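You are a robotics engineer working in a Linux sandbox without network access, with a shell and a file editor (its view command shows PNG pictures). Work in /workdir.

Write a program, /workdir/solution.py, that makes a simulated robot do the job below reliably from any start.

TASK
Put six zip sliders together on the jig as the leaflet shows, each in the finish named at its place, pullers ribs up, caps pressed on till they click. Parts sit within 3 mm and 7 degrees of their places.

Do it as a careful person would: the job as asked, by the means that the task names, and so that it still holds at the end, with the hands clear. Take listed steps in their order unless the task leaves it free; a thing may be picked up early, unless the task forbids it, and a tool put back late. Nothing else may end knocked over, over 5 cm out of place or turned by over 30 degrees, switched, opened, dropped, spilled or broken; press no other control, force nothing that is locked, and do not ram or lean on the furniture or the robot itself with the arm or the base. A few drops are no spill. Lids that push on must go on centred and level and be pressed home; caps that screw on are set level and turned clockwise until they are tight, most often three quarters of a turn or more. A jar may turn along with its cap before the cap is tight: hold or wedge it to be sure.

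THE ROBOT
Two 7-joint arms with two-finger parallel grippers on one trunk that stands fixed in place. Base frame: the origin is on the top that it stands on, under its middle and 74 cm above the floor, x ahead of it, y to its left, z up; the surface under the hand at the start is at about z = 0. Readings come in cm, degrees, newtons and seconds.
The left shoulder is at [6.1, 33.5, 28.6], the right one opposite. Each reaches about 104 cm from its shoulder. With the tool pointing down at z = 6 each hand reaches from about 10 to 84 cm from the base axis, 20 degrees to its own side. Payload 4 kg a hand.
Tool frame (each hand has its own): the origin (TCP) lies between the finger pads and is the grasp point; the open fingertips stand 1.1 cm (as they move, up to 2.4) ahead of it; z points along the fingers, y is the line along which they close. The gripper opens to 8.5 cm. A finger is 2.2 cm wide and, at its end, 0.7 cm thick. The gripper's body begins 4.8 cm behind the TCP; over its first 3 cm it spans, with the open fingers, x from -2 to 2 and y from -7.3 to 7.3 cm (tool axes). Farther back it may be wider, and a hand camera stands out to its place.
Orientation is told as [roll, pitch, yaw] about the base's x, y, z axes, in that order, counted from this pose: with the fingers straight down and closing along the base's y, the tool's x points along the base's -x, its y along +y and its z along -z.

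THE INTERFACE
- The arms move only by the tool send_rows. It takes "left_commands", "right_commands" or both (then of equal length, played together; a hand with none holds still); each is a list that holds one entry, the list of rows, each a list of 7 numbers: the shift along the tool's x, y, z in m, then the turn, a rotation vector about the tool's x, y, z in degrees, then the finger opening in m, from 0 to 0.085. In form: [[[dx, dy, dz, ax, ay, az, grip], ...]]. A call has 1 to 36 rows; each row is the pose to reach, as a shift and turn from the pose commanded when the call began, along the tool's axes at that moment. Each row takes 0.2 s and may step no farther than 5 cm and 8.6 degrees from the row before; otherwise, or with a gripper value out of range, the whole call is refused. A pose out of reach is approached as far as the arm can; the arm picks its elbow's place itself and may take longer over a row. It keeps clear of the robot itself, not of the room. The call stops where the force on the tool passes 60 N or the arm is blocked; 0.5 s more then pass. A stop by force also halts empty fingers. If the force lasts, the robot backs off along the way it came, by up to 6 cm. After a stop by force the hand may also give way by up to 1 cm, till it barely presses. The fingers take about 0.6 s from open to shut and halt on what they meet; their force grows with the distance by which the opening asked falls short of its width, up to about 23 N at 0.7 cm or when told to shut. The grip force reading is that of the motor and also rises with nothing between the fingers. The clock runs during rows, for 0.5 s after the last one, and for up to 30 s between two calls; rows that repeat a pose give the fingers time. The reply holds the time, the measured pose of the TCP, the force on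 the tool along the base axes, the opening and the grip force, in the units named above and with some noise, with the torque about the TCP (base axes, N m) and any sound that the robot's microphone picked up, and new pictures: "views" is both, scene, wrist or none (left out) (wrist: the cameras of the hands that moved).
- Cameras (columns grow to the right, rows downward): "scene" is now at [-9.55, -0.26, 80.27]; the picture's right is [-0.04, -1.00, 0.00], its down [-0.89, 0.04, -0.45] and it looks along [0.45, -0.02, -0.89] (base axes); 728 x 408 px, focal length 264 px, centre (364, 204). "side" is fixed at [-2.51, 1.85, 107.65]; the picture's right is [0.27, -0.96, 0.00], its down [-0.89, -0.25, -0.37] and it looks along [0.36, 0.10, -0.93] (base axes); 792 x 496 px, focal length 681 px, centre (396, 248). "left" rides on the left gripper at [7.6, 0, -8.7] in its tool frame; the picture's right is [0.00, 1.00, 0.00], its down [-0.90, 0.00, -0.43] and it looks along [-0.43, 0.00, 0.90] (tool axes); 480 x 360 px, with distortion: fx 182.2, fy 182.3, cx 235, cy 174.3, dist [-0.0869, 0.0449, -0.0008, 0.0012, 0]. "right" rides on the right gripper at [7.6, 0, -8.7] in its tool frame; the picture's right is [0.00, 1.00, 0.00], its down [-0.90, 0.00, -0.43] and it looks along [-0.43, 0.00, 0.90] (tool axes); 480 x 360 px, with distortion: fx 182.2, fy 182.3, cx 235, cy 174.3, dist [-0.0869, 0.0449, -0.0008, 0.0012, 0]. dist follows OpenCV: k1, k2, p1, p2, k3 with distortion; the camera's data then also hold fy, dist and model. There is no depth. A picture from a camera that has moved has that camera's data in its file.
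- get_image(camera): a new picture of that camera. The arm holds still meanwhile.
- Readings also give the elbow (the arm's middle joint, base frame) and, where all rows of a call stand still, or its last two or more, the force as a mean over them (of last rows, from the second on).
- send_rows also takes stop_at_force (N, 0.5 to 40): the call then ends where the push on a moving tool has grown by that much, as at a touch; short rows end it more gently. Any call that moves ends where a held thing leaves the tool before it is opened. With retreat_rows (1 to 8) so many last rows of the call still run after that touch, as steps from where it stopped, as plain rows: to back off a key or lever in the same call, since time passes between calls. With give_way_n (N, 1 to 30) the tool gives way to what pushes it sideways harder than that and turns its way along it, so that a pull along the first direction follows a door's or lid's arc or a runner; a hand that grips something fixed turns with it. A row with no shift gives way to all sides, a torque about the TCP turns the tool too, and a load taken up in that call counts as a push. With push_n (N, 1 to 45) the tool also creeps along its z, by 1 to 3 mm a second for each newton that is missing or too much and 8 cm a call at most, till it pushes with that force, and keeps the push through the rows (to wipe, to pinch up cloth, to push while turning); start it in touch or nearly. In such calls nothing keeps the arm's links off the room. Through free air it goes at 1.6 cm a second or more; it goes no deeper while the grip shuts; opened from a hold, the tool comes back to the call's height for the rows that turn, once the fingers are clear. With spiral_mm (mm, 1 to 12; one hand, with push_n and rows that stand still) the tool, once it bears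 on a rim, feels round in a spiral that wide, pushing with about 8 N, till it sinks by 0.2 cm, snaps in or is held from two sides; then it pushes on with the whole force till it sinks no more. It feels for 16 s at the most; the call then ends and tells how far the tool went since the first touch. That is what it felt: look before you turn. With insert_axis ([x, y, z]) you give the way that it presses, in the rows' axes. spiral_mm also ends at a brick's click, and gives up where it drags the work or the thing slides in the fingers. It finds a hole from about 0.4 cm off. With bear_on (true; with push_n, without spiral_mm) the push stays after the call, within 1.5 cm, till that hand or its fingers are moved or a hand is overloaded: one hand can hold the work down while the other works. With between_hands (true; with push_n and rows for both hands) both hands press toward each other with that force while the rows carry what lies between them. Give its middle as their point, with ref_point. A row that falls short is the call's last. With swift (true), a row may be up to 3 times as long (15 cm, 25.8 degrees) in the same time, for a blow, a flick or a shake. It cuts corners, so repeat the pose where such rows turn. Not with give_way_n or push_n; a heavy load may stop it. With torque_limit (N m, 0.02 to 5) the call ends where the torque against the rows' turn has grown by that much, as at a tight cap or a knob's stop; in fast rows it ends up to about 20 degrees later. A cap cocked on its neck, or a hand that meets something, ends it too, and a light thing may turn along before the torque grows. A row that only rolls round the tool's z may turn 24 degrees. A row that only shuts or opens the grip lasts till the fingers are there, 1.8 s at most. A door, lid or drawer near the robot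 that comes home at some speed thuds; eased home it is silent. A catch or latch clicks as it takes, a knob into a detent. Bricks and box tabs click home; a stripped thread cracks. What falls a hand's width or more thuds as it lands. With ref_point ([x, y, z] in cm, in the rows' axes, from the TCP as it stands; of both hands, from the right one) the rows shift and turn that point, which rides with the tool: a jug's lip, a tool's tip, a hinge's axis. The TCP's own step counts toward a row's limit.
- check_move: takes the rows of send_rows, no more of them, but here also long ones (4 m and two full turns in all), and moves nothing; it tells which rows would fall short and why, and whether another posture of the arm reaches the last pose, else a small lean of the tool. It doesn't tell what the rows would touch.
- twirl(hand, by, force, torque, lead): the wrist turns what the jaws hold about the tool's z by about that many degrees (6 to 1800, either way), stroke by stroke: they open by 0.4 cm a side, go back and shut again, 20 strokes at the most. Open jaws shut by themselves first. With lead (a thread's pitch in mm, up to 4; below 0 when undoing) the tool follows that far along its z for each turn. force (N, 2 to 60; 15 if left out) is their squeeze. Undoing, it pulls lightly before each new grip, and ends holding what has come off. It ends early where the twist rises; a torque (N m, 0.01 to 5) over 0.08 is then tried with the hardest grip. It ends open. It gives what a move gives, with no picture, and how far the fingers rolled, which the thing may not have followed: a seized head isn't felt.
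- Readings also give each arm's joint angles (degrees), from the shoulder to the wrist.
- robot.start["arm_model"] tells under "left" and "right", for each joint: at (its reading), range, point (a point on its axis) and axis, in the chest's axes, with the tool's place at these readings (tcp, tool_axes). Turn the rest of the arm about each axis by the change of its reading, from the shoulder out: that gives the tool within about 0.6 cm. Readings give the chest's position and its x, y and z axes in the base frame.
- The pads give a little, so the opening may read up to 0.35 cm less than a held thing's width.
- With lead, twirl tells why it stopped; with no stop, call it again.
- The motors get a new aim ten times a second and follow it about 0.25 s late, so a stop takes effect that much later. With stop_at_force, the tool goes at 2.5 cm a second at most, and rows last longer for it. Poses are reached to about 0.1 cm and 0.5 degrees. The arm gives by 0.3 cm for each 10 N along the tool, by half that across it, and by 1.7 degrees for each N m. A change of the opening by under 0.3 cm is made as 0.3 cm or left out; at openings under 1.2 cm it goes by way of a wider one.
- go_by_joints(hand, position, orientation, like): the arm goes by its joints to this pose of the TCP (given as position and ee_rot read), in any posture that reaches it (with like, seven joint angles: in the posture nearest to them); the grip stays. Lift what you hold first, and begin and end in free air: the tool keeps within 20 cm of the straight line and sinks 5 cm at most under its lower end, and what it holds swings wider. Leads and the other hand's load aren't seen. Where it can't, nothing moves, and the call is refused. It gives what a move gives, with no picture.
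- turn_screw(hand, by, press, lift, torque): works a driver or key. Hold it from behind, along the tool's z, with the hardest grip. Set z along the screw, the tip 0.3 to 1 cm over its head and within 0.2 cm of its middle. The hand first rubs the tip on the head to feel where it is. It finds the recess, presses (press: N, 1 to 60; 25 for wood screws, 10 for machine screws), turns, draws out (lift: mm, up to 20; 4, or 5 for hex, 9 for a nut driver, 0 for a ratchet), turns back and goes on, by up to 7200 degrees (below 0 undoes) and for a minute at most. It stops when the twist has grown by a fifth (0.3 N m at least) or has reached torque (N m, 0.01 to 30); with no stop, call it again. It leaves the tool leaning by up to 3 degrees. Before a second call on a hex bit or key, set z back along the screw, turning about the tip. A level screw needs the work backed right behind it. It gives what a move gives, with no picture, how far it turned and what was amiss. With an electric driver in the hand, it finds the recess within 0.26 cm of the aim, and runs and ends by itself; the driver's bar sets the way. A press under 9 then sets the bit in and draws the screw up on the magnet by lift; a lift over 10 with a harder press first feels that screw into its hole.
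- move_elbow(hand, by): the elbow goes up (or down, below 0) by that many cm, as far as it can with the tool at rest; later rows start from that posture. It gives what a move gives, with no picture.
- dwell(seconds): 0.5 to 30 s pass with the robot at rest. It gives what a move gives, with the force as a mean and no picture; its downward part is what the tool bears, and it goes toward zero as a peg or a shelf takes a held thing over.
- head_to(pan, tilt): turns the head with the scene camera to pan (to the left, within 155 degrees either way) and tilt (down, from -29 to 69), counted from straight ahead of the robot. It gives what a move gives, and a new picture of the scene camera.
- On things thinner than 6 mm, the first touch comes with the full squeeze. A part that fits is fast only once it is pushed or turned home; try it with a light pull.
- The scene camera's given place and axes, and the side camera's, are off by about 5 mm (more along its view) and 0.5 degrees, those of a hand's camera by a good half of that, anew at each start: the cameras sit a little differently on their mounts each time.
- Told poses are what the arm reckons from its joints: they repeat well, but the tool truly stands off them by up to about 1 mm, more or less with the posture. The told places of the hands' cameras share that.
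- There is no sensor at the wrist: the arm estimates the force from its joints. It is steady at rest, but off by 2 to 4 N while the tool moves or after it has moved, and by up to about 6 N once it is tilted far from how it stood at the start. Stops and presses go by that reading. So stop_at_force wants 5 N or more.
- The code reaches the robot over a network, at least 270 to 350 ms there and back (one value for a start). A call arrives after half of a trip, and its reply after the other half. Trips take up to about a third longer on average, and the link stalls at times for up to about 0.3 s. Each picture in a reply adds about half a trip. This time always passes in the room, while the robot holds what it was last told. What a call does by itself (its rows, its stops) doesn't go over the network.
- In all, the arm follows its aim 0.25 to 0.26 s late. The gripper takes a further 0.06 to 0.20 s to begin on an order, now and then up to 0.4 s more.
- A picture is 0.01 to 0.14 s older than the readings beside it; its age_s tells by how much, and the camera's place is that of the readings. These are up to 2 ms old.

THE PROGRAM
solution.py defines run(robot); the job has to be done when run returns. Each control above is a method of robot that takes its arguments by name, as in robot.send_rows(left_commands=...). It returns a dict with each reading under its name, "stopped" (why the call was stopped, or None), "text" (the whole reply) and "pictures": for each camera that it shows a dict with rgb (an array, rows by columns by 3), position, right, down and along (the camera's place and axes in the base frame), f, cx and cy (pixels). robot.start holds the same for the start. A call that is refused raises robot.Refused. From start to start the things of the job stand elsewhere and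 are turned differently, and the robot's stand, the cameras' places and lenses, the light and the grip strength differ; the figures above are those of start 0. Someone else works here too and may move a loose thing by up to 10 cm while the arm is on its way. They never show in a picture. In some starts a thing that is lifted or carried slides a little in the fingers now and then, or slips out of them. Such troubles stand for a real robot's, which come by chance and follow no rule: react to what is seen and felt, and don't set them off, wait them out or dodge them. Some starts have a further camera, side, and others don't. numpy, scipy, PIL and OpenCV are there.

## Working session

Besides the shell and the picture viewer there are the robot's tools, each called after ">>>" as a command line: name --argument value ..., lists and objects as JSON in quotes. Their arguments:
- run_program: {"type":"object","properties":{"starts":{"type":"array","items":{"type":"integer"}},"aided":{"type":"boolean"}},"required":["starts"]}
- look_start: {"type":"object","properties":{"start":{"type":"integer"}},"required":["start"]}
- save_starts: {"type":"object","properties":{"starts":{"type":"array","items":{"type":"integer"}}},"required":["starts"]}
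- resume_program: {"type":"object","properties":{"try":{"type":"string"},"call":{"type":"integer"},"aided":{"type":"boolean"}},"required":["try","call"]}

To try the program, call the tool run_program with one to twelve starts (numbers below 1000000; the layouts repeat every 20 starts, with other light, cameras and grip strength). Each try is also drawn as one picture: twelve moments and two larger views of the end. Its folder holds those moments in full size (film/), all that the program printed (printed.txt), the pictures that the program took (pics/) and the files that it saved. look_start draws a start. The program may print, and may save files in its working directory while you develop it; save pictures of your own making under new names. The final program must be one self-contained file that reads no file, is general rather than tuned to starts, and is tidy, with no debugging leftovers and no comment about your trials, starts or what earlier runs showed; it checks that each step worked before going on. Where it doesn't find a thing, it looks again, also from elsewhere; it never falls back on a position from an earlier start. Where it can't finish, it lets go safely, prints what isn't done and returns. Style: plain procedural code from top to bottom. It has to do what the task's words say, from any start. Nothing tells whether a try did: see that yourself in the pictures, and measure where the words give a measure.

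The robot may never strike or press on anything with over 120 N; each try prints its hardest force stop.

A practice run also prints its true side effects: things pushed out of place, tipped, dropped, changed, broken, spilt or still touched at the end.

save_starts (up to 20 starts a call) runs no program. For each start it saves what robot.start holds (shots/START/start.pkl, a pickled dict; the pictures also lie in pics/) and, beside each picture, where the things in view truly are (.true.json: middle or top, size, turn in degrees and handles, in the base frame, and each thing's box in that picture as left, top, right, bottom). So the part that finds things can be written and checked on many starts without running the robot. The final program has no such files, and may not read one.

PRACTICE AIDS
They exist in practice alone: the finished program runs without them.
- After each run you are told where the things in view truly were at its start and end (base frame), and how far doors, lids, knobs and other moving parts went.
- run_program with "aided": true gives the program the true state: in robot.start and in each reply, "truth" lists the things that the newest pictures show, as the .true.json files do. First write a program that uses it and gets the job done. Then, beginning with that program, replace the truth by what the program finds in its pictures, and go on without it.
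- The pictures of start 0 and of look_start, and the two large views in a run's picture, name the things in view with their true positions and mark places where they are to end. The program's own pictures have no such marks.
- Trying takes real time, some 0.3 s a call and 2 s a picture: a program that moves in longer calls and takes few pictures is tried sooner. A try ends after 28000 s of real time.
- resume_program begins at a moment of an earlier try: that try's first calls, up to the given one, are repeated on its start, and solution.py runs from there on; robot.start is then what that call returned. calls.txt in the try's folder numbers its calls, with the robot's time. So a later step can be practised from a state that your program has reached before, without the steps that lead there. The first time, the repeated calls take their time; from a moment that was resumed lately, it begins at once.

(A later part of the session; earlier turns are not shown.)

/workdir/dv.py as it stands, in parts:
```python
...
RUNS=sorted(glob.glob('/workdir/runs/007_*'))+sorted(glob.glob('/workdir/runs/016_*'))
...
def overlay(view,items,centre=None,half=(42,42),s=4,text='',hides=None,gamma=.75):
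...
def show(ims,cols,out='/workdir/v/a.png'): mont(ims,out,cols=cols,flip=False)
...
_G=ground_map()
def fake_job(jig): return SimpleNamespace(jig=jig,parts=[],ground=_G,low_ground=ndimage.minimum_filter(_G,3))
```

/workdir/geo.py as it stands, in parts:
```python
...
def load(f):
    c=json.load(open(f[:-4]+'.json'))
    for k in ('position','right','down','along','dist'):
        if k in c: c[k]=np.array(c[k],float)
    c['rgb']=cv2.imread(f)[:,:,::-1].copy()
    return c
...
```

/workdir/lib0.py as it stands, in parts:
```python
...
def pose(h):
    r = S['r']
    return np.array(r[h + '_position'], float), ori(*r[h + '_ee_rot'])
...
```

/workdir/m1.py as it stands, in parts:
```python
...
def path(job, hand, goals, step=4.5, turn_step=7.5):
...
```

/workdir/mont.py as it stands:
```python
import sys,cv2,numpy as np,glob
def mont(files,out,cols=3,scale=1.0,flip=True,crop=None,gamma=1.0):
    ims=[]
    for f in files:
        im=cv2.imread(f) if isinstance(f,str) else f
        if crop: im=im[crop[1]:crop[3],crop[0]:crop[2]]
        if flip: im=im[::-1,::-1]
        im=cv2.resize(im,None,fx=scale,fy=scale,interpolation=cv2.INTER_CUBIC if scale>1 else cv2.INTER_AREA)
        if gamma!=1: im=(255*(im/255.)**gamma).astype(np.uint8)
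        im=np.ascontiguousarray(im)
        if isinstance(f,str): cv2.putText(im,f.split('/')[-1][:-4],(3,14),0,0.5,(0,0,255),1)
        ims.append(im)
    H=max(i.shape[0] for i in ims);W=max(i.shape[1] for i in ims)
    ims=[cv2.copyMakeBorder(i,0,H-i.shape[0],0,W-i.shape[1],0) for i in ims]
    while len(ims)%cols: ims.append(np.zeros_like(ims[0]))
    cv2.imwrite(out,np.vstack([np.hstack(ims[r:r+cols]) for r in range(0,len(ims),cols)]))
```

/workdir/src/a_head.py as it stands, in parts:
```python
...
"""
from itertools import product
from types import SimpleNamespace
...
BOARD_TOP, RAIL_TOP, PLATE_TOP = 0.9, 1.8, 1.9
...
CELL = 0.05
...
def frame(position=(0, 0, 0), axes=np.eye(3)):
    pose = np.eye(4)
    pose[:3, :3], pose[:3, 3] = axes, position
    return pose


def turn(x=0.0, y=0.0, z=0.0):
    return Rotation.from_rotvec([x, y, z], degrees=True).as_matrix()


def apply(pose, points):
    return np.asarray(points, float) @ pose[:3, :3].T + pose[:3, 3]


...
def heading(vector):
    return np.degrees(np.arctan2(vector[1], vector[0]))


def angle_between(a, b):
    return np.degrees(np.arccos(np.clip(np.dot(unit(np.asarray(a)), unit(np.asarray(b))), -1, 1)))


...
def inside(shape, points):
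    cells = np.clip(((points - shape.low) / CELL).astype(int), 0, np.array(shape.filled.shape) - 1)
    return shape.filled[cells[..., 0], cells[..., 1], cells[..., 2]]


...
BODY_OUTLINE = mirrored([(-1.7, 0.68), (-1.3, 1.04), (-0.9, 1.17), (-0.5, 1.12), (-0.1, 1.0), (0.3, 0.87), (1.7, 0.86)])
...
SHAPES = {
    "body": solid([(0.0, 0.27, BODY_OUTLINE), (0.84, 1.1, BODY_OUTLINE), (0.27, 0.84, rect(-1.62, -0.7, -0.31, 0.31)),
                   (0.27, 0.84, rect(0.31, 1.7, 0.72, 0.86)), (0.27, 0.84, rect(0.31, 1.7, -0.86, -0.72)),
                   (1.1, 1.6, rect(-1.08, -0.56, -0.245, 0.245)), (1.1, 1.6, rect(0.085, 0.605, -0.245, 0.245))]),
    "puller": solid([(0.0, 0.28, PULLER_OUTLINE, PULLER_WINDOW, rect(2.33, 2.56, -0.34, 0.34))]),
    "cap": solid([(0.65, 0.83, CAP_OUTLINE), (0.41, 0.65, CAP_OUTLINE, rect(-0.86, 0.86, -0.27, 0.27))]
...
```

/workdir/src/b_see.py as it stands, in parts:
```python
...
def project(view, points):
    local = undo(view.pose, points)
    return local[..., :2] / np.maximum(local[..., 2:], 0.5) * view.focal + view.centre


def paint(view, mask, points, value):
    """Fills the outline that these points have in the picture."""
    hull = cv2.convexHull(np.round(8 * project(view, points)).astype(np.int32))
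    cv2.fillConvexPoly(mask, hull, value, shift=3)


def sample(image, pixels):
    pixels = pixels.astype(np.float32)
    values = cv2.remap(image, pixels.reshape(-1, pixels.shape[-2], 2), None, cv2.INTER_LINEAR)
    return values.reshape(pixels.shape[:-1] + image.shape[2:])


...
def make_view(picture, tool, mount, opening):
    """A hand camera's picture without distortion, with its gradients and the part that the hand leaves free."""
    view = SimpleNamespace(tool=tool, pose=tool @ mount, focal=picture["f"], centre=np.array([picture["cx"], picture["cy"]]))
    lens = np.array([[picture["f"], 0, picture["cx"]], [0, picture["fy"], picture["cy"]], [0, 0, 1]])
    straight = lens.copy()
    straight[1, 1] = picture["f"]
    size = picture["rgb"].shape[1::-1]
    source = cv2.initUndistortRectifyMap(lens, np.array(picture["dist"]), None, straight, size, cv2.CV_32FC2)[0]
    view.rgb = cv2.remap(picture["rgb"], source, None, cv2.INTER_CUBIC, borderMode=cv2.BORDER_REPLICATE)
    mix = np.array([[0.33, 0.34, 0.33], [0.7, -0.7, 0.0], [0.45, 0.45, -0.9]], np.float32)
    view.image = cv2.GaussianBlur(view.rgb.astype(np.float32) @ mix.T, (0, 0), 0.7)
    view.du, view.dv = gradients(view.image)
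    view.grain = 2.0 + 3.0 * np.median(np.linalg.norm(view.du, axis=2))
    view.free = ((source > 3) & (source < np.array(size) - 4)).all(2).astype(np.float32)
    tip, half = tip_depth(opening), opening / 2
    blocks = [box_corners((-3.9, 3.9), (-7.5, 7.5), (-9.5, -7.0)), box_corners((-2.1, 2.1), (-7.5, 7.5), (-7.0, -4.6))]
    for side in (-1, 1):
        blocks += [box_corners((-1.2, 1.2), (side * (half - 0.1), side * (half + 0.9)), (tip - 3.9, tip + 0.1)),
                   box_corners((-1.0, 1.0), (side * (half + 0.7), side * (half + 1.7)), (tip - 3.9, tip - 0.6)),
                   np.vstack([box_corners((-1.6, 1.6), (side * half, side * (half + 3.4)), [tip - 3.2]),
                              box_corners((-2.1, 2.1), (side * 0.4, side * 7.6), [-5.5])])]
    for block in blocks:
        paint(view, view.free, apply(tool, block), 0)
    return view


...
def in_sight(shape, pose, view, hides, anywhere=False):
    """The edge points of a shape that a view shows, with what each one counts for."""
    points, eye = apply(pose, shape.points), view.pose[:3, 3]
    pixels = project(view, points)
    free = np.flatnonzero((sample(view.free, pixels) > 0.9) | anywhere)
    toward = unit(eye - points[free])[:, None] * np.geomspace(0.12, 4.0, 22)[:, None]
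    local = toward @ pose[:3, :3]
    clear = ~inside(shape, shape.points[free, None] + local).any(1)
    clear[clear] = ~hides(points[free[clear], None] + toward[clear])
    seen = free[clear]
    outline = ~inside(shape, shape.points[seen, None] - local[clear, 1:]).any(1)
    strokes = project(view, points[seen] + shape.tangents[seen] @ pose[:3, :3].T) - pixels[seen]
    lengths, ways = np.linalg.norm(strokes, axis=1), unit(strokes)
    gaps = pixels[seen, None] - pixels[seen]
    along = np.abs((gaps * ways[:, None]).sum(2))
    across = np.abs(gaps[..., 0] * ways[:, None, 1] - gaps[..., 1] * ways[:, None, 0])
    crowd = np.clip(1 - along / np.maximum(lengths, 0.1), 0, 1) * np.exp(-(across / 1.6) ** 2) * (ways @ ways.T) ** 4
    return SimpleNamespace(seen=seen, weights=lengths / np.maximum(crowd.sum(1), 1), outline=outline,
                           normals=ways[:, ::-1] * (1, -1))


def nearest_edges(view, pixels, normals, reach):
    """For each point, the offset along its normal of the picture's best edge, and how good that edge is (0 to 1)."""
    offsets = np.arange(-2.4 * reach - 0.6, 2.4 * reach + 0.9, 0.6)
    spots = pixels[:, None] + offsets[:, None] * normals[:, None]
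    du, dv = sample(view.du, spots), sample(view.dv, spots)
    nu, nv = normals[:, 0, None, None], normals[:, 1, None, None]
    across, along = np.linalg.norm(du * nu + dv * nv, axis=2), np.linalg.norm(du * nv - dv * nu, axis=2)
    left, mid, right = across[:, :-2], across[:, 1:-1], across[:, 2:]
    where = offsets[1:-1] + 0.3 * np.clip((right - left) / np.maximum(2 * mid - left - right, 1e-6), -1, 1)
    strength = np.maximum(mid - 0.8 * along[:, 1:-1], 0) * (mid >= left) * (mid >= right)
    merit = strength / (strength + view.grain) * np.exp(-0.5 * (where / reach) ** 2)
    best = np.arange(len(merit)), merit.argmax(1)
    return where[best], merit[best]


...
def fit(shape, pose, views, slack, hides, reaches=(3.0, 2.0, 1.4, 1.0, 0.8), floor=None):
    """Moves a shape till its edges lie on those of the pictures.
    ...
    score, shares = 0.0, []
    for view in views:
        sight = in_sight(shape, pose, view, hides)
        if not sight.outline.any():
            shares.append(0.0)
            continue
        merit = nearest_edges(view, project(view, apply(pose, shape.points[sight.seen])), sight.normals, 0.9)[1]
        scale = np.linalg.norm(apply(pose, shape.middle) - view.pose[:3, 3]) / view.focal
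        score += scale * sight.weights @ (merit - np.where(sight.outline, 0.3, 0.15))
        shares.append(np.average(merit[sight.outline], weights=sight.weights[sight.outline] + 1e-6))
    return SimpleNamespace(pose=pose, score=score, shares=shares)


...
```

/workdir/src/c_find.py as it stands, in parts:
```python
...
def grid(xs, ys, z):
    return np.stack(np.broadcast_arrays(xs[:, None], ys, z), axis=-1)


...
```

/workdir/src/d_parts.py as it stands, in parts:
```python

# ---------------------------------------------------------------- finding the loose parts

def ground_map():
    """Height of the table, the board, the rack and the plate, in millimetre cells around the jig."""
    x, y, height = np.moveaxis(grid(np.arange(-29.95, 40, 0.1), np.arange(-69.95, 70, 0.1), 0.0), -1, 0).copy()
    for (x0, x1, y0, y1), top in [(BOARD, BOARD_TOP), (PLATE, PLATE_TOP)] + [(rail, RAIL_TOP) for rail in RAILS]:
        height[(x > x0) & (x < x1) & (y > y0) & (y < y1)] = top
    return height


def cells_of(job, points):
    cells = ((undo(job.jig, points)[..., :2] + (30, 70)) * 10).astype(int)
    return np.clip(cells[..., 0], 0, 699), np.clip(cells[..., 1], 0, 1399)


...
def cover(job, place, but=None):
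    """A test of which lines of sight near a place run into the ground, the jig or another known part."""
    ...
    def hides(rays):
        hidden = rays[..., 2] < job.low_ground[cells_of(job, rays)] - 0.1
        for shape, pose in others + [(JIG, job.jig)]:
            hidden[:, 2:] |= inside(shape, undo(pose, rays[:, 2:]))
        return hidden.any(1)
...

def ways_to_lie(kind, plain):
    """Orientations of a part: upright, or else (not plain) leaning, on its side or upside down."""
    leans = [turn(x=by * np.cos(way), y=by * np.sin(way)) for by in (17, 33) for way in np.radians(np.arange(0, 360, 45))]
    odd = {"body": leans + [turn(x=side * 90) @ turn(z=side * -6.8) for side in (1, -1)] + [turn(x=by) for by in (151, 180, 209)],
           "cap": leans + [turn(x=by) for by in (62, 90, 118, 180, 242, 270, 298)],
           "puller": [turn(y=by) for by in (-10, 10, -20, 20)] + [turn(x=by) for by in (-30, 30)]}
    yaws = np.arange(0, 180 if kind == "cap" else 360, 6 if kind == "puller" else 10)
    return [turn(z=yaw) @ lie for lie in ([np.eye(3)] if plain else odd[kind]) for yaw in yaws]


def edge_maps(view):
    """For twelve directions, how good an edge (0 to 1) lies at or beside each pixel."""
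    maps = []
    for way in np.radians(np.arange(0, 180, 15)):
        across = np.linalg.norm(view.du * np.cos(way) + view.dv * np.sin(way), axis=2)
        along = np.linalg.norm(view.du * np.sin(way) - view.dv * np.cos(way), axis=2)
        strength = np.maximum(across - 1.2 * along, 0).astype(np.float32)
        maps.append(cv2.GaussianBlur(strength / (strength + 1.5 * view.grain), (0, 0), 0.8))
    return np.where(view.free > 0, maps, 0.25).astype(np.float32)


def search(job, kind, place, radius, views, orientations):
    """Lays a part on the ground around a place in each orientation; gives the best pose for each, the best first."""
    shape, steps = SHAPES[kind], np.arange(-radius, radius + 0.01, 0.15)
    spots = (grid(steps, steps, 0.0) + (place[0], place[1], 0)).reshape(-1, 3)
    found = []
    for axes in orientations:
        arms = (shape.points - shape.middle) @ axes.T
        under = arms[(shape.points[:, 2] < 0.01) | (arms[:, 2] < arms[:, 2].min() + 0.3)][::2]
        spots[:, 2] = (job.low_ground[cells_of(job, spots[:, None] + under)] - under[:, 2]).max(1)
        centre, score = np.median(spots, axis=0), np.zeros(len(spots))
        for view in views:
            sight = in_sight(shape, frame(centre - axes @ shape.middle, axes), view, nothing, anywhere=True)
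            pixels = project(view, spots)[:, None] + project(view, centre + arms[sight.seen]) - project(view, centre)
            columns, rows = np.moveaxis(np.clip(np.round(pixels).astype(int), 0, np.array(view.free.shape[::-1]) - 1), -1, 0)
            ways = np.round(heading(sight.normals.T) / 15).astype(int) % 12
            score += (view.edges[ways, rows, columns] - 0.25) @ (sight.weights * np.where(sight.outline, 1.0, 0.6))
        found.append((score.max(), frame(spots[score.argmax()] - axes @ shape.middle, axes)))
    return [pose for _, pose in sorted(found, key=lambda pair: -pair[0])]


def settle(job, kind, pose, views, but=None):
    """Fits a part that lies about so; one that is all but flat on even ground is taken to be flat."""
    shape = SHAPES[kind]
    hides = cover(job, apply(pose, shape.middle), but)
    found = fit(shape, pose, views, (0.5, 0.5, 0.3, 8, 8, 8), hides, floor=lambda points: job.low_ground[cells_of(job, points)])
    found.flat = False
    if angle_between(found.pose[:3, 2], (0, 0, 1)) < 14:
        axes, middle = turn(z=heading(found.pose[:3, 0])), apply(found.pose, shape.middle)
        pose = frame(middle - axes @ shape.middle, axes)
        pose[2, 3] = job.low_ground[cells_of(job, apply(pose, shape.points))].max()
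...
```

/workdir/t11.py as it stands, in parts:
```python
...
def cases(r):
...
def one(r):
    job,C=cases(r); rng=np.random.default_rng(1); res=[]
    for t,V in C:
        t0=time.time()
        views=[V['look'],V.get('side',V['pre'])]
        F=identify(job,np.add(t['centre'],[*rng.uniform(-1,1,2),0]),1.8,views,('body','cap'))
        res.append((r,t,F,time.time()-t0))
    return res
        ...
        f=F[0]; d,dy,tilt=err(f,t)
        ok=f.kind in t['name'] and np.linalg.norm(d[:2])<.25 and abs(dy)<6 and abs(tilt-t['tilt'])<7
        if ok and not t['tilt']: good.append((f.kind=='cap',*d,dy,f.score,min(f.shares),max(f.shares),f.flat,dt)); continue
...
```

```bash
cd /workdir && cat > t12.py <<'E'
from dv import *
R=pickle.load(open('ident.pkl','rb'))
def fam(f):
    a=angle_between(f.pose[:3,2],(0,0,1))
    return 'flat' if f.flat else 'lean' if a<55 else 'side' if a<125 else 'down'
for kind in ('cap','body'):
  print(kind)
  for i,(r,t,F,dt) in enumerate(R):
    if kind not in t['name']: continue
    B={k:max([f.score for f in F if f.kind==kind and fam(f)==k],default=0) for k in ('flat','lean','side','down')}
    o=max(f.score for f in F if f.kind!=kind)
    true='flat' if t['tilt']==0 else 'lean' if t['tilt']<55 else 'side'
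    rest=max(v for k,v in B.items() if k!=true and not (true=='flat' and k=='lean'))
    if rest>.8*B[true] or o>.7*B[true] or true!='flat': print(' ',i,t['name'][0],true,*['%s %.1f'%kv for kv in B.items()],'other %.1f'%o)
E
python t12.py
```

```text
cap
  7 b flat flat 2.4 lean 2.7 side 2.1 down 0.0 other -0.6
  16 g flat flat 5.5 lean 3.8 side 0.0 down 4.9 other -0.5
  17 b side flat 4.9 lean 5.5 side 6.2 down 4.6 other 1.4
  27 b flat flat 6.3 lean 3.0 side 5.6 down 4.4 other 2.1
  36 g flat flat 4.0 lean 4.6 side 0.0 down 3.5 other -0.7
  38 s flat flat 5.5 lean 4.4 side 4.8 down 3.6 other 1.3
  46 g flat flat 6.2 lean 5.9 side 0.0 down 5.0 other 2.3
  47 b side flat 6.0 lean 0.0 side 6.6 down 5.8 other 1.1
  58 s flat flat 6.1 lean 5.3 side 5.4 down 4.9 other 2.1
  77 b lean flat 1.2 lean 4.3 side 0.0 down 0.0 other -1.1
  87 b flat flat 4.6 lean 1.8 side 4.2 down 4.6 other 0.2
  95 g flat flat 6.2 lean 5.6 side 2.8 down 5.2 other 1.7
  96 b flat flat 5.8 lean 4.5 side 5.7 down 5.1 other -0.3
  97 s lean flat 5.4 lean 7.9 side 0.0 down 0.0 other 4.4
  98 b flat flat 5.6 lean 3.3 side 5.2 down 4.7 other 1.0
body
  1 b flat flat 10.2 lean 0.0 side 0.0 down 9.6 other 0.9
  3 b lean flat 6.9 lean 14.8 side 0.0 down 11.6 other 1.9
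  11 b flat flat 14.2 lean 0.0 side 0.0 down 12.6 other 2.1
  12 s flat flat 15.6 lean 0.0 side 0.0 down 13.2 other 3.1
  13 b side flat 0.0 lean 5.8 side 14.3 down 6.0 other 3.3
  15 g lean flat 8.4 lean 15.0 side 0.0 down 6.6 other 2.0
  20 g lean flat 0.0 lean 11.4 side 0.0 down 10.3 other 2.1
  22 s flat flat 17.3 lean 0.0 side 0.0 down 13.9 other 4.0
  23 b flat flat 7.3 lean 0.0 side 0.0 down 6.1 other 2.0
  30 g flat flat 12.6 lean 0.0 side 0.0 down 11.3 other 2.9
  31 b flat flat 14.6 lean 5.0 side 0.0 down 12.2 other 2.2
  32 s lean flat 3.1 lean 12.5 side 0.0 down 5.1 other 2.0
  33 b lean flat 6.2 lean 12.2 side 0.0 down 7.5 other 1.1
  35 g lean flat 6.7 lean 19.1 side 0.0 down 16.4 other 4.1
  41 b flat flat 12.6 lean 0.0 side 0.0 down 11.5 other 2.6
  43 b flat flat 10.6 lean 7.6 side 0.0 down 8.6 other 2.2
  45 g flat flat 13.8 lean 0.0 side 0.0 down 12.1 other 2.5
  50 g flat flat 12.7 lean 2.9 side 0.0 down 12.0 other 3.5
  51 b flat flat 6.7 lean 0.0 side 0.0 down 6.3 other 1.3
  52 s flat flat 14.6 lean 0.0 side 0.0 down 13.0 other 2.7
  54 s lean flat 0.0 lean 20.6 side 0.0 down 14.7 other 2.7
  60 g lean flat 0.0 lean 17.8 side 0.0 down 12.3 other 3.4
  62 s flat flat 12.0 lean 4.2 side 0.0 down 11.9 other 2.5
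  63 b flat flat 9.9 lean 5.1 side 0.0 down 10.0 other 1.5
  70 g flat flat 13.8 lean 11.3 side 0.0 down 12.6 other 2.5
  71 b flat flat 8.3 lean 7.6 side 0.0 down 8.1 other 1.3
  72 s flat flat 16.6 lean 11.4 side 0.0 down 14.2 other 3.1
  73 b flat flat 9.4 lean 0.0 side 0.0 down 9.2 other 1.3
  74 s lean flat 0.0 lean 18.6 side 0.0 down 13.7 other 2.3
  75 g flat flat 14.3 lean 0.0 side 0.0 down 12.5 other 3.4
  80 g lean flat 5.4 lean 13.7 side 0.0 down 10.8 other 2.2
  82 s lean flat 12.0 lean 16.5 side 0.0 down 13.6 other 3.4
  84 s flat flat 13.8 lean 0.0 side 0.0 down 12.2 other 2.2
  85 g flat flat 14.7 lean 10.9 side 0.0 down 12.0 other 4.8
  90 g flat flat 11.4 lean 7.6 side 0.0 down 9.9 other 2.1
  91 b flat flat 11.7 lean 3.6 side 0.0 down 9.4 other 1.6
  92 b flat flat 8.5 lean 0.0 side 0.0 down 8.4 other 1.0
  93 s lean flat 3.0 lean 11.1 side 0.0 down 8.9 other 1.9
  94 g flat flat 16.2 lean 6.5 side 0.0 down 13.0 other 3.1
```

```bash
cd /workdir && cat > t13.py <<'E'
from t11 import *
R=pickle.load(open('ident.pkl','rb')); ims=[]
for i in eval(sys.argv[1]):
    r,t,F,dt=R[i]; job,C=cases(r); V=[v for u,v in C if u['centre']==t['centre']][0]
    h=22 if 'cap' in t['name'] else 34
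    for k in ('look','pre','side'):
        if k in V: ims.append(overlay(V[k],[],centre=np.array(t['centre']),half=(h,h),s=4 if h==22 else 176/68,text='%d %s'%(i,k),gamma=.6))
show(ims,9)
E
python t13.py "17,47,87,96,98,7,27,95,36,77,97,46,63,73,92"
```

```text
(no output)
```

View /workdir/v/a.png

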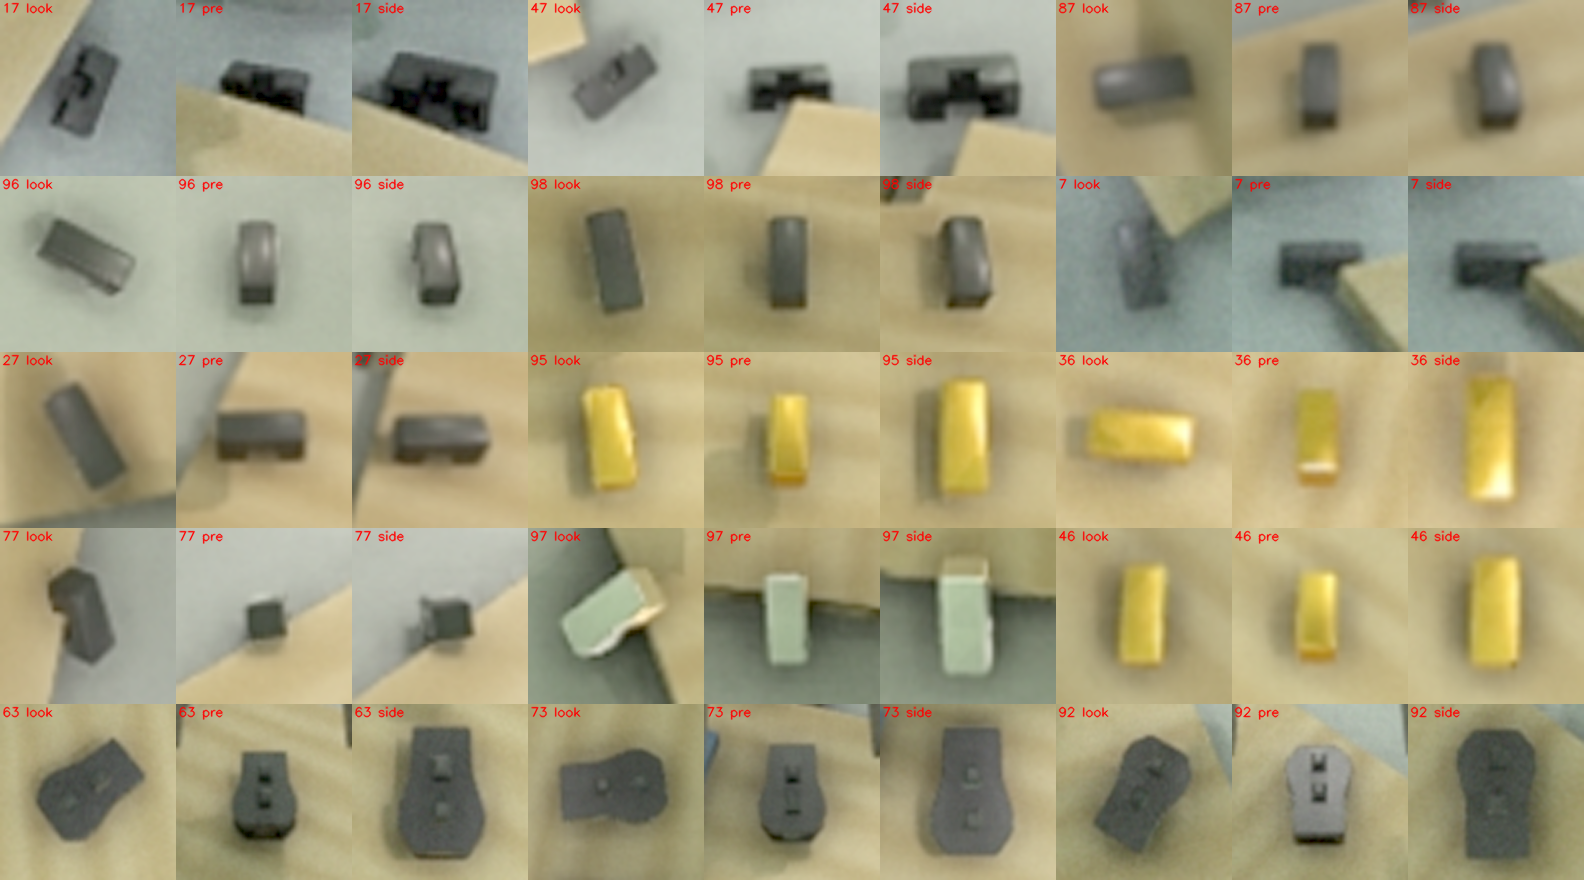

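```bash
cd /workdir && python - <<'E'
s=open('src/d_parts.py').read()
i=s.index('def ways_to_lie')
s=s[:i]+'''def edge_maps(view):
    """For twelve directions, how good an edge (0 to 1) lies at or beside each pixel."""
    maps = []
    uu, vv, uv = ((a * b).sum(2) for a, b in ((view.du, view.du), (view.dv, view.dv), (view.du, view.dv)))
    for way in np.radians(np.arange(0, 180, 15)).tolist():
        across = np.maximum((uu + vv) / 2 + (uu - vv) / 2 * math.cos(2 * way) + uv * math.sin(2 * way), 0)
        strength = np.maximum(np.sqrt(across) - 1.2 * np.sqrt(np.maximum(uu + vv - across, 0)), 0)
        maps.append(cv2.GaussianBlur(strength / (strength + 1.5 * float(view.grain)), (0, 0), 0.8))
    return np.pad(np.where(view.free > 0, maps, 0.25) - 0.25, ((0, 0), (PAD, PAD), (PAD, PAD))).astype(np.float32)


def search(job, kind, place, views, lies, leaning=False):
    """Lays a part on the ground around a place, in each lie and at each yaw; gives the poses that suit best first."""
    shape = SHAPES[kind]
    steps = np.arange(-1, 1.001, 0.16 / SEARCH_RADIUS[kind]) * SEARCH_RADIUS[kind]
    spots = (grid(steps, steps, 0.0) + (place[0], place[1], 0)).reshape(-1, 3)
    rows, columns = cells_of(job, spots)
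    found = []
    for lie, yaw in product(lies, np.arange(0, 180 if kind == "cap" else 360, 6 if kind == "puller" else 10)):
        axes = turn(z=yaw) @ lie
        arms = (shape.points - shape.middle) @ axes.T
        under = arms[(shape.points[:, 2] < 0.01) | (arms[:, 2] < arms[:, 2].min() + 0.1)][::2]
        reach = np.round(10 * under @ job.jig[:3, :3]).astype(int)
        needs = job.rest.take((rows * 1400 + columns)[:, None] + reach[:, 0] * 1400 + reach[:, 1], mode="clip") - under[:, 2]
        spots[:, 2] = needs.max(1)
        touches = needs > spots[:, 2:] - (0.25 if leaning else 0.12)
        steady = np.ones(len(spots), bool)
        for way in np.radians(np.arange(0, 360, 45)):
            steady &= (touches & (under[:, :2] @ (np.cos(way), np.sin(way)) > -0.3)).any(1)
        if not steady.any():
            continue
        centres = spots[steady]
        centre, score = centres[np.argmin(np.linalg.norm(centres[:, :2] - place[:2], axis=1))], 0.0
        for view in views:
            sight = in_sight(shape, frame(centre - axes @ shape.middle, axes), view, nothing, anywhere=True)
            _, height, width = view.edges.shape
            origins = np.round(np.clip(project(view, centres), -20, (width - 2 * PAD + 20, height - 2 * PAD + 20)) + PAD)
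            offsets = np.round(project(view, centre + arms[sight.seen]) - project(view, centre))
            ways = np.round(heading(sight.normals.T) / 15) % 12
            index = (origins @ (1, width)).astype(int)[:, None] + (offsets @ (1, width) + ways * width * height).astype(int)
            score = score + view.edges.take(index, mode="clip") @ (sight.weights * np.where(sight.outline, 1.0, 0.6))
        found.append((score.max(), frame(centres[score.argmax()] - axes @ shape.middle, axes)))
    return [pose for _, pose in sorted(found, key=lambda pair: -pair[0])]


def uneven(job, points):
    return np.ptp(job.rest[cells_of(job, points)]) > 0.2


def settle(job, kind, pose, views, but=None):
    """Fits a part that lies about so: in the nearest steady lie, or leaning where there is something to lean on."""
    shape = SHAPES[kind]
    middle = apply(pose, shape.middle)
    hides = cover(job, middle, but)
    fits = []
    if uneven(job, apply(pose, shape.middle + 1.25 * (shape.points - shape.middle))):
        fits.append(fit(shape, pose, views, (0.5, 0.5, 0.3, 8, 8, 8), hides, floor=lambda points: job.rest[cells_of(job, points)]))
        fits[0].flat, pose = False, fits[0].pose
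        fits[0].score -= 0.12 * abs(fits[0].score)
        middle = apply(pose, shape.middle)
    lie = min(STEADY_LIES[kind], key=lambda lie: angle_between(lie[2], pose[2, :3]))
    if not fits or angle_between(lie[2], pose[2, :3]) < 14:
        axes = turn(z=heading((pose[:3, :3] @ lie.T)[:, 0])) @ lie
        pose = frame(middle - axes @ shape.middle, axes)
        points = apply(pose, shape.middle + 0.85 * (shape.points - shape.middle))
        pose[2, 3] += job.rest[cells_of(job, points)].max() - apply(pose, shape.points)[:, 2].min()
        fits.append(fit(shape, pose, views, (0.5, 0.5, 0.02, 0.001, 0.001, 8), hides))
        fits[-1].flat = lie is STEADY_LIES[kind][0]
    found = max(fits, key=lambda found: found.score)
    tilt = angle_between(found.pose[:3, 2], (0, 0, 1))
    found.kind, found.score = kind, found.score / len(views) * (1.0 if tilt < 55 else 0.96 if tilt < 125 else 0.85)
    return found


def convincing(found):
    return found.score > LEAST_SCORE[found.kind] and np.mean(found.shares) > 0.38


def identify(job, place, views, kinds):
    """The part that best explains what the views show around a place; None if none does."""
    for view in views:
        if view.edges is None:
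            view.edges = edge_maps(view)
    fits = []
    for kind in kinds:
        for lie in STEADY_LIES[kind]:
            fits += [settle(job, kind, pose, views) for pose in search(job, kind, place, views, [lie])[:3]]
        fits += [settle(job, kind, pose, views) for pose in search(job, kind, place, views, LEANING_LIES[kind], True)[:8]]
    return sorted(fits, key=lambda found: -found.score)


def colour_of(job, found, views):
    """How bright and how yellow a part is, against the bare table, from the faces that it turns up."""
    shape = SHAPES[found.kind]
    cells = shape.low + (np.argwhere(shape.filled[::3, ::3, ::3]) * 3 + 0.5) * CELL
    points = apply(found.pose, shape.middle + 0.75 * (cells - shape.middle))
    around = apply(found.pose, shape.middle) + grid(np.arange(-9, 9, 0.5), np.arange(-9, 9, 0.5), 0.0).reshape(-1, 3)
    around[:, 2] = job.ground[cells_of(job, around)]
    colours = []
    for view in views:
        out=[]
        for pts in (points,around[around[:,2]==0],around[around[:,2]==BOARD_TOP]):
            pixels = project(view, pts)
            pixels = pixels[sample(view.free, pixels) > 0.9] if len(pts) else pixels
            out.append(np.median(sample(view.rgb, pixels),axis=0) if len(pixels)>10 else np.full(3,np.nan))
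        colours.append(out)
    return np.array(colours)
'''
s=s.replace("job.low_ground","job.rest")
s=s.replace('''# ---------------------------------------------------------------- finding the loose parts
''','''# ---------------------------------------------------------------- finding the loose parts

PAD = 100
SEARCH_RADIUS = {"body": 2.1, "puller": 3.2, "cap": 1.6}
LEAST_SCORE = {"body": 2.2, "puller": 3.5, "cap": 0.9}
STEADY_LIES = {"body": [turn(x=by) @ turn(z=nose) for by, nose in ((0, 0), (90, 6.8), (-90, -6.8), (151, 0), (180, 0), (209, 0))],
               "puller": [np.eye(3)], "cap": [turn(x=by) for by in (0, 90, -90, 180)]}
LEANS = [turn(x=by * np.cos(way), y=by * np.sin(way)) for by in (17, 33) for way in np.radians(np.arange(0, 360, 45))]
LEANING_LIES = {"body": LEANS, "cap": LEANS + [turn(x=by) for by in (-120, -60, 60, 120)],
                "puller": [turn(y=by) for by in (-20, -10, 10, 20)] + [turn(x=by) for by in (-30, 30)]}

''')
open('src/d_parts.py','w').write(s)
s=open('src/b_see.py').read()
s=s.replace("view = SimpleNamespace(tool=tool, pose=tool @ mount, focal=picture[\"f\"], centre=np.array([picture[\"cx\"], picture[\"cy\"]]))","view = SimpleNamespace(pose=tool @ mount, focal=picture[\"f\"], centre=np.array([picture[\"cx\"], picture[\"cy\"]]), edges=None)")
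s=s.replace("np.where(sight.outline, 0.3, 0.15)","np.where(sight.outline, 0.3, 0.2)")
open('src/b_see.py','w').write(s)
s=open('src/a_head.py').read()
s=s.replace('from itertools','import math\nfrom itertools')
open('src/a_head.py','w').write(s)
s=open('dv.py').read()
s=s.replace("low_ground=","rest=")
open('dv.py','w').write(s)
s=open('t11.py').read()
s=s.replace("views=[V['look'],V.get('side',V['pre'])]","views=list(V.values())").replace(",1.8,views",",views").replace("res.append((r,t,F,time.time()-t0))","F[0].colour=colour_of(job,F[0],views); res.append((r,t,F,time.time()-t0))").replace("abs(dy)<6","(abs(dy)<4 or t['tilt'])")
open('t11.py','w').write(s)
E
python - <<'E'
import sys; sys.path.insert(0,'/workdir')
import os; os.chdir('/workdir')
from t11 import *
print([np.round((lie@BODY_OUTLINE.T.tolist().__class__([*BODY_OUTLINE.T,np.zeros(len(BODY_OUTLINE))]))[2],2) for lie in STEADY_LIES['body'][1:3]])
import cProfile,pstats
job,C=cases(RUNS[1]); 
p=cProfile.Profile(); p.enable()
for t,V in (C[0],C[5]): 
    t0=time.time(); F=identify(job,np.array(t['centre']),list(V.values()),('body','cap')); print(time.time()-t0,t['tilt'],len(F))
p.disable(); pstats.Stats(p).sort_stats('cumtime').print_stats(12)
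E
```

```text
[array([-0.88, -1.19, -1.27, -1.17, -1.  , -0.83, -0.65,  1.06,  0.9 ,  0.98,  1.05,  1.06,  0.88,  0.47]), array([ 0.47,  0.88,  1.06,  1.05,  0.98,  0.9 ,  1.06, -0.65, -0.83, -1.  , -1.17, -1.27, -1.19, -0.88])]
7.05998420715332 0 43
9.498528718948364 25 43
         1928717 function calls in 16.559 seconds

   Ordered by: cumulative time
   List reduced from 186 to 12 due to restriction <12>

   ncalls  tottime  percall  cumtime  percall filename:lineno(function)
        2    0.001    0.001   16.558    8.279 /workdir/src/d_parts.py:153(identify)
     6597    8.510    0.001   12.728    0.002 /workdir/src/b_see.py:54(in_sight)
       24    0.909    0.038   11.399    0.475 /workdir/src/d_parts.py:86(search)
       86    0.005    0.000    4.937    0.057 /workdir/src/d_parts.py:124(settle)
       95    0.144    0.002    4.906    0.052 /workdir/src/b_see.py:96(fit)
   103219    2.149    0.000    2.149    0.000 {method 'reduce' of 'numpy.ufunc' objects}
    14904    0.846    0.000    1.494    0.000 /workdir/src/a_head.py:95(inside)
    16632    0.012    0.000    1.472    0.000 {method 'sum' of 'numpy.ndarray' objects}
     3135    0.328    0.000    0.725    0.000 /workdir/src/b_see.py:75(nearest_edges)
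```

```bash
cd /workdir && python - <<'E'
s=open('src/d_parts.py').read()
s=s.replace("(90, 6.8), (-90, -6.8)","(90, -6.8), (-90, 6.8)")
s=s.replace("""        needs = job.rest.take((rows * 1400 + columns)[:, None] + reach[:, 0] * 1400 + reach[:, 1], mode="clip") - under[:, 2]
        spots[:, 2] = needs.max(1)
        touches = needs > spots[:, 2:] - (0.25 if leaning else 0.12)
        steady = np.ones(len(spots), bool)
        for way in np.radians(np.arange(0, 360, 45)):
            steady &= (touches & (under[:, :2] @ (np.cos(way), np.sin(way)) > -0.3)).any(1)
""","""        ground = job.rest.take((rows * 1400 + columns)[:, None] + reach[:, 0] * 1400 + reach[:, 1], mode="clip")
        spots[:, 2] = (ground - under[:, 2]).max(1)
        touches = ground - under[:, 2] > spots[:, 2:] - 0.25
        steady = (touches.astype(np.float32) @ (under[:, :2] @ COMPASS.T > -0.3).astype(np.float32)).all(1)
        if leaning:
            steady &= np.where(touches, ground, 0).max(1) > np.where(touches, ground, 9).min(1) + 0.2
""")
s=s.replace("LEANS = [turn(x=by * np.cos(way), y=by * np.sin(way)) for by in (17, 33) for way in np.radians(np.arange(0, 360, 45))]","COMPASS = np.array([turn(z=way)[:2, 0] for way in range(0, 360, 45)])\nLEANS = [turn(*(by * way)) for by in (17, 33) for way in COMPASS]")
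s=s.replace("""    fits = []
    for kind in kinds:
        for lie in STEADY_LIES[kind]:
""","""    fits = [settle(job, kind, pose, views) for kind in kinds for pose in search(job, kind, place, views, STEADY_LIES[kind][:1])[:3]]
    best = max(fits, key=lambda found: found.score, default=None)
    if best and best.flat and convincing(best) and np.mean(best.shares) > 0.56:
        kinds = ["cap"] if best.kind == "cap" else []
    for kind in kinds:
        for lie in STEADY_LIES[kind][1:]:
""").replace("views, [lie])[:3]]","views, [lie])[:2]]")
open('src/d_parts.py','w').write(s)
s=open('src/b_see.py').read()
a=s.index("    gaps = pixels[seen, None]"); b=s.index("    return SimpleNamespace(seen=seen")
s=s[:a]+"""    normals = ways[:, ::-1] * (1, -1)
    along, across, parallel = (a.astype(np.float32) @ b.T.astype(np.float32) for a, b in ((ways, pixels[seen]), (normals, pixels[seen]), (ways, ways)))
    along = 1 - np.abs(along - along.diagonal()[:, None]) / np.maximum(lengths, 0.1).astype(np.float32)
    across = 1 - np.square((across - across.diagonal()[:, None]) / 2.1)
    crowd = (np.maximum(along, 0) * np.maximum(across, 0) * np.square(np.square(parallel))).sum(1)
    return SimpleNamespace(seen=seen, weights=lengths / np.maximum(crowd, 1), outline=outline, normals=normals)
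"""+s[s.index("\n\ndef nearest_edges"):]
open('src/b_see.py','w').write(s)
s=open('src/a_head.py').read()
s=s.replace("""    cells = np.clip(((points - shape.low) / CELL).astype(int), 0, np.array(shape.filled.shape) - 1)
    return shape.filled[cells[..., 0], cells[..., 1], cells[..., 2]]""","""    cells = ((points - shape.low) / CELL).astype(int)
    return shape.filled.take(np.ravel_multi_index(tuple(np.moveaxis(cells, -1, 0)), shape.filled.shape, mode="clip"))""")
open('src/a_head.py','w').write(s)
E
time timeout 560 python t11.py; python t12.py | awk '/^cap/{p=1} /^body/{p=0} p'
```

```text
3 _start1 b body 30 OK body [-0.03 -0.05 -0.17] -7 29 5.6 [0.68 0.72 0.72]
13 _start9 b body 90 OK body [-0.02  0.06 -0.07] 90 90 6.0 [0.62 0.53 0.5 ]
15 _start9 g body 25 OK body [-0.02 -0.07 -0.07] -1 24 5.8 [0.57 0.64 0.8 ]
17 _start9 b  cap 90 BAD cap [-0.02  0.08 -0.1 ] -17 0 1.9 [0.56 0.46 0.54]
20 start20 g body 17 OK body [ 0.04 -0.02  0.  ] -3 16 4.4 [0.8  0.73 0.6 ]
32 start23 s body 26 OK body [-0.1  -0.01  0.05] 5 26 4.7 [0.47 0.58 0.48]
33 start23 b body 16 OK body [ 0.    0.13 -0.07] -2 16 4.9 [0.46 0.71 0.57]
35 start23 g body 29 OK body [-0.16  0.03 -0.21] -2 29 7.5 [0.77 0.72 0.74]
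47 start25 b  cap 90 BAD cap [ 0.04 -0.01 -0.08] 3 0 2.7 [0.64 0.64 0.71]
54 start27 s body 30 OK body [ 0.04  0.03 -0.13] 8 31 7.5 [0.69 0.64 0.79]
60 start32 g body 18 OK body [-0.01  0.06 -0.13] -2 20 7.0 [0.67 0.59 0.64]
68 start32 s  cap 0 BAD cap [0.15 0.05 0.36] -1 18 2.4 [0.51 0.48 0.67]
74 start35 s body 29 OK body [ 0.01  0.04 -0.11] -2 27 7.3 [0.81 0.72 0.76]
77 start35 b  cap 36 OK cap [ 0.04  0.07 -0.07] -2 38 1.7 [0.72 0.71 0.44]
80 start37 g body 19 OK body [ 0.04  0.04 -0.09] 4 19 5.4 [0.69 0.62 0.63]
82 start37 s body 18 BAD body [-0.02  0.01 -0.5 ] -3 0 5.1 [0.66 0.53 0.75]
93 start39 s body 36 OK body [ 0.05  0.01 -0.01] -1 34 4.2 [0.53 0.46 0.37]
97 start39 s  cap 35 OK cap [-0.01 -0.02 -0.07] 3 34 3.1 [0.76 0.7  0.66]
46
mean
[-0.01  0.03 -0.   -0.1   6.19  0.62  0.73  1.    0.45]
sd
[0.05 0.04 0.01 0.38 1.42 0.1  0.07 0.   0.53]
min
[-0.12 -0.05 -0.03 -0.8   3.38  0.27  0.57  1.    0.25]
35
mean
[ 0.01  0.03  0.01 -0.23  2.36  0.52  0.65  1.    0.93]
sd
[0.04 0.05 0.   0.65 0.49 0.1  0.07 0.   0.53]
min
[-0.07 -0.09  0.01 -1.86  1.12  0.29  0.49  1.    0.51]
cap
  6 g flat flat 2.2 lean 0.0 side 1.7 down 1.4 other -0.5
  17 b side flat 1.9 lean 0.9 side 1.9 down 1.2 other 0.2
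  27 b flat flat 2.9 lean -0.3 side 2.5 down 1.6 other 0.2
  36 g flat flat 1.9 lean 0.0 side 1.6 down 1.2 other -0.9
  47 b side flat 2.7 lean 0.8 side 2.7 down 1.8 other 0.2
  56 g flat flat 2.5 lean 0.0 side 2.1 down 1.5 other -1.1
  58 s flat flat 2.4 lean 0.0 side 2.0 down 1.5 other -0.5
  68 s flat flat 2.4 lean 2.4 side 1.9 down 1.6 other 0.3
  76 g flat flat 2.6 lean 0.0 side 2.4 down 1.8 other -1.4
  77 b lean flat -0.0 lean 1.7 side 0.3 down 0.2 other -0.8
  78 s flat flat 2.9 lean 0.0 side 2.4 down 1.9 other 0.2
  86 g flat flat 2.0 lean 0.0 side 1.6 down 1.2 other -1.1
  87 b flat flat 2.2 lean 0.0 side 1.8 down 1.3 other -0.4
  96 b flat flat 2.7 lean 0.0 side 2.4 down 1.8 other -1.2
  97 s lean flat 0.0 lean 3.1 side 2.1 down 1.5 other 0.3
real	0m53.939s
user	1m33.065s
sys	0m2.783s
```

```bash
cd /workdir && python - <<'E'
s=open('src/d_parts.py').read()
s=s.replace("""def uneven(job, points):
    return np.ptp(job.rest[cells_of(job, points)]) > 0.2
""","""def near_a_step(job, kind, pose):
    shape = SHAPES[kind]
    return np.ptp(job.rest[cells_of(job, apply(pose, shape.middle + 1.3 * (shape.points - shape.middle)))]) > 0.2


def borne(job, kind, pose):
    \"\"\"Whether the ground touches a part all round its middle.\"\"\"
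    points = apply(pose, SHAPES[kind].points)
    gaps = points[:, 2] - job.rest[cells_of(job, points)]
    arms = points[gaps < 0.22] - apply(pose, SHAPES[kind].middle)
    return (arms[:, :2] @ COMPASS.T > -0.35).any(0).all()


def stray_edges(shape, pose, view, hides):
    \"\"\"Length of the edges that the picture shows on a shape's plain faces.\"\"\"
    plain = np.zeros(view.free.shape, np.uint8)
    paint(view, plain, apply(pose, shape.corners), 1)
    plain = cv2.erode(plain, np.ones((3, 3)))
    seen = in_sight(shape, pose, view, hides).seen
    strokes = shape.points[seen, None] + shape.tangents[seen, None] * np.array([[-0.5], [0.5]])
    cv2.polylines(plain, np.round(8 * project(view, apply(pose, strokes))).astype(np.int32), False, 0, 3, shift=3)
    plain = (plain > 0) & (view.free > 0)
    strength = np.sqrt((view.du[plain] ** 2 + view.dv[plain] ** 2).sum(1))
    scale = np.linalg.norm(pose[:3, 3] - view.pose[:3, 3]) / view.focal
    return scale * np.maximum(strength / (strength + view.grain) - 0.3, 0).sum() / 2
""")
s=s.replace("    if uneven(job, apply(pose, shape.middle + 1.25 * (shape.points - shape.middle))):","    if near_a_step(job, kind, pose):")
s=s.replace("fits[0].score -= 0.12 * abs(fits[0].score)","fits[0].score -= (0.1 if borne(job, kind, pose) else 0.3) * abs(fits[0].score)")
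s=s.replace("""    tilt = angle_between(found.pose[:3, 2], (0, 0, 1))
    found.kind,""","""    tilt = angle_between(found.pose[:3, 2], (0, 0, 1))
    if kind == "cap":
        found.score -= sum(stray_edges(shape, found.pose, view, hides) for view in views)
    found.kind,""")
s=s.replace("""convincing(best) and np.mean(best.shares) > 0.56:
        kinds = ["cap"] if best.kind == "cap" else []""","""convincing(best) and np.mean(best.shares) > 0.56:
        kinds = [best.kind] if best.kind == "cap" or near_a_step(job, best.kind, best.pose) else []""")
open('src/d_parts.py','w').write(s)
E
time timeout 560 python t11.py | grep -v OK; python t12.py | awk '/^cap/{p=1} /^body/{p=0} p'
```

```text
6 _start1 g  cap 0 BAD cap [-0.01  0.05  0.01] 1 180 1.2 [0.52 0.57 0.68]
8 _start1 s  cap 0 BAD cap [0.06 0.02 0.04] -1 90 1.6 [0.57 0.47 0.44]
16 _start9 g  cap 0 BAD cap [0.01 0.03 0.01] 1 180 1.5 [0.55 0.56 0.69]
18 _start9 s  cap 0 BAD cap [0.02 0.02 0.03] -1 90 1.4 [0.58 0.29 0.59]
26 start20 g  cap 0 BAD cap [ 0.01 -0.02  0.01] 1 180 1.4 [0.64 0.6  0.66]
28 start20 s  cap 0 BAD cap [-0.03 -0.01  0.04] -1 90 2.2 [0.56 0.57 0.68]
36 start23 g  cap 0 BAD cap [ 0.02 -0.02  0.01] 3 180 0.9 [0.52 0.49 0.47]
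37 start23 b  cap 0 BAD cap [ 0.    0.01 -0.  ] 0 94 1.1 [0.56 0.58 0.48]
38 start23 s  cap 0 BAD cap [0.07 0.03 0.04] 0 90 1.3 [0.47 0.48 0.42]
46 start25 g  cap 0 BAD cap [0.02 0.05 0.01] 0 180 1.6 [0.61 0.63 0.66]
56 start27 g  cap 0 BAD cap [-0.    0.08  0.04] 0 90 1.3 [0.57 0.48 0.62]
57 start27 b  cap 0 BAD cap [-0.06  0.06  0.04] -2 90 0.7 [0.41 0.43 0.42]
58 start27 s  cap 0 BAD cap [-0.01  0.07  0.04] 0 90 1.5 [0.62 0.38 0.67]
59 start27 b  cap 0 BAD cap [-0.05  0.06  0.01] -1 180 0.8 [0.6  0.69 0.63]
66 start32 g  cap 0 BAD cap [-0.01  0.04  0.02] -1 180 1.2 [0.58 0.54 0.62]
68 start32 s  cap 0 BAD cap [ 0.11 -0.08  0.02] -1 180 1.4 [0.5  0.45 0.75]
76 start35 g  cap 0 BAD cap [0.05 0.14 0.04] 0 90 1.9 [0.49 0.57 0.71]
78 start35 s  cap 0 BAD cap [0.12 0.12 0.04] 0 90 1.6 [0.51 0.5  0.52]
86 start37 g  cap 0 BAD cap [-0.02  0.02  0.01] -2 180 0.9 [0.6  0.5  0.61]
87 start37 b  cap 0 BAD cap [0.07 0.02 0.04] 0 90 1.5 [0.59 0.62 0.58]
88 start37 s  cap 0 BAD cap [0.03 0.05 0.03] -2 90 1.4 [0.5  0.35 0.3 ]
95 start39 g  cap 0 BAD cap [ 0.05 -0.04  0.01] 1 180 1.6 [0.64 0.63 0.7 ]
96 start39 b  cap 0 BAD cap [-0.03 -0.08  0.03] 0 90 2.3 [0.71 0.64 0.65]
46
mean
[-0.01  0.03 -0.   -0.1   6.19  0.62  0.73  1.    0.64]
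sd
[0.05 0.04 0.01 0.38 1.42 0.1  0.07 0.   0.66]
min
[-0.12 -0.05 -0.03 -0.8   3.38  0.27  0.57  1.    0.27]
13
mean
[0.01 0.02 0.01 0.03 1.65 0.54 0.62 1.   0.9 ]
sd
[0.03 0.05 0.   0.7  0.46 0.08 0.06 0.   0.57]
min
[-0.04 -0.05  0.01 -1.02  0.79  0.4   0.49  1.    0.56]
cap
  6 g flat flat 0.6 lean 0.0 side 1.1 down 1.2 other -0.5
  8 s flat flat 1.3 lean 0.0 side 1.6 down 1.1 other -0.3
  9 b flat flat 1.2 lean 0.0 side 1.1 down 1.0 other -0.8
  16 g flat flat 0.7 lean 0.0 side 1.2 down 1.5 other -0.6
  17 b side flat 1.4 lean 0.5 side 1.8 down 1.1 other 0.2
  18 s flat flat 1.1 lean 0.0 side 1.4 down 1.2 other -0.8
  26 g flat flat 1.0 lean 0.0 side 1.2 down 1.4 other -0.8
  27 b flat flat 2.4 lean -0.7 side 2.1 down 1.5 other 0.2
  28 s flat flat 1.9 lean 0.6 side 2.2 down 2.1 other 0.7
  36 g flat flat 0.0 lean 0.0 side 0.6 down 0.9 other -0.9
  37 b flat flat 1.1 lean -0.7 side 1.1 down 1.0 other -1.3
  38 s flat flat 0.8 lean 0.0 side 1.3 down 1.1 other -0.3
  46 g flat flat 1.0 lean 0.0 side 1.5 down 1.6 other -0.7
  47 b side flat 1.9 lean 0.3 side 2.6 down 1.6 other 0.2
  48 s flat flat 1.9 lean 0.0 side 1.8 down 1.4 other -0.7
  56 g flat flat 0.6 lean 0.0 side 1.3 down 1.2 other -0.4
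  57 b flat flat 0.5 lean 0.0 side 0.7 down 0.5 other -1.2
  58 s flat flat 1.1 lean 0.0 side 1.5 down 1.4 other -0.5
  59 b flat flat 0.6 lean 0.0 side 0.8 down 0.8 other -0.3
  66 g flat flat 1.2 lean 0.0 side 1.1 down 1.2 other -1.2
  67 b flat flat 1.7 lean 0.0 side 1.5 down 1.2 other -1.3
  68 s flat flat 1.0 lean 1.1 side 1.3 down 1.4 other 0.3
  69 b flat flat 1.4 lean 0.0 side 1.2 down 0.8 other -0.7
  76 g flat flat 1.2 lean 0.0 side 1.9 down 1.7 other -1.4
  77 b lean flat -0.7 lean 1.7 side 0.1 down 0.1 other -0.8
  78 s flat flat 0.9 lean 0.0 side 1.6 down 1.5 other 0.4
  79 b flat flat 1.6 lean 0.0 side 1.5 down 1.1 other -0.4
  86 g flat flat 0.1 lean 0.0 side 0.8 down 0.9 other -1.1
  87 b flat flat 1.2 lean 0.0 side 1.5 down 1.3 other -0.4
  88 s flat flat 0.9 lean 0.0 side 1.4 down 1.1 other -0.2
  89 b flat flat 1.2 lean 0.0 side 1.2 down 1.1 other -0.9
  95 g flat flat 0.8 lean 0.0 side 1.2 down 1.6 other -0.2
  96 b flat flat 2.0 lean 0.0 side 2.3 down 1.8 other -1.2
  97 s lean flat 1.5 lean 3.0 side 2.0 down 1.2 other 0.3
  98 b flat flat 2.0 lean 0.0 side 1.8 down 1.5 other -0.8
real	1m1.772s
user	1m44.227s
sys	0m2.556s
```

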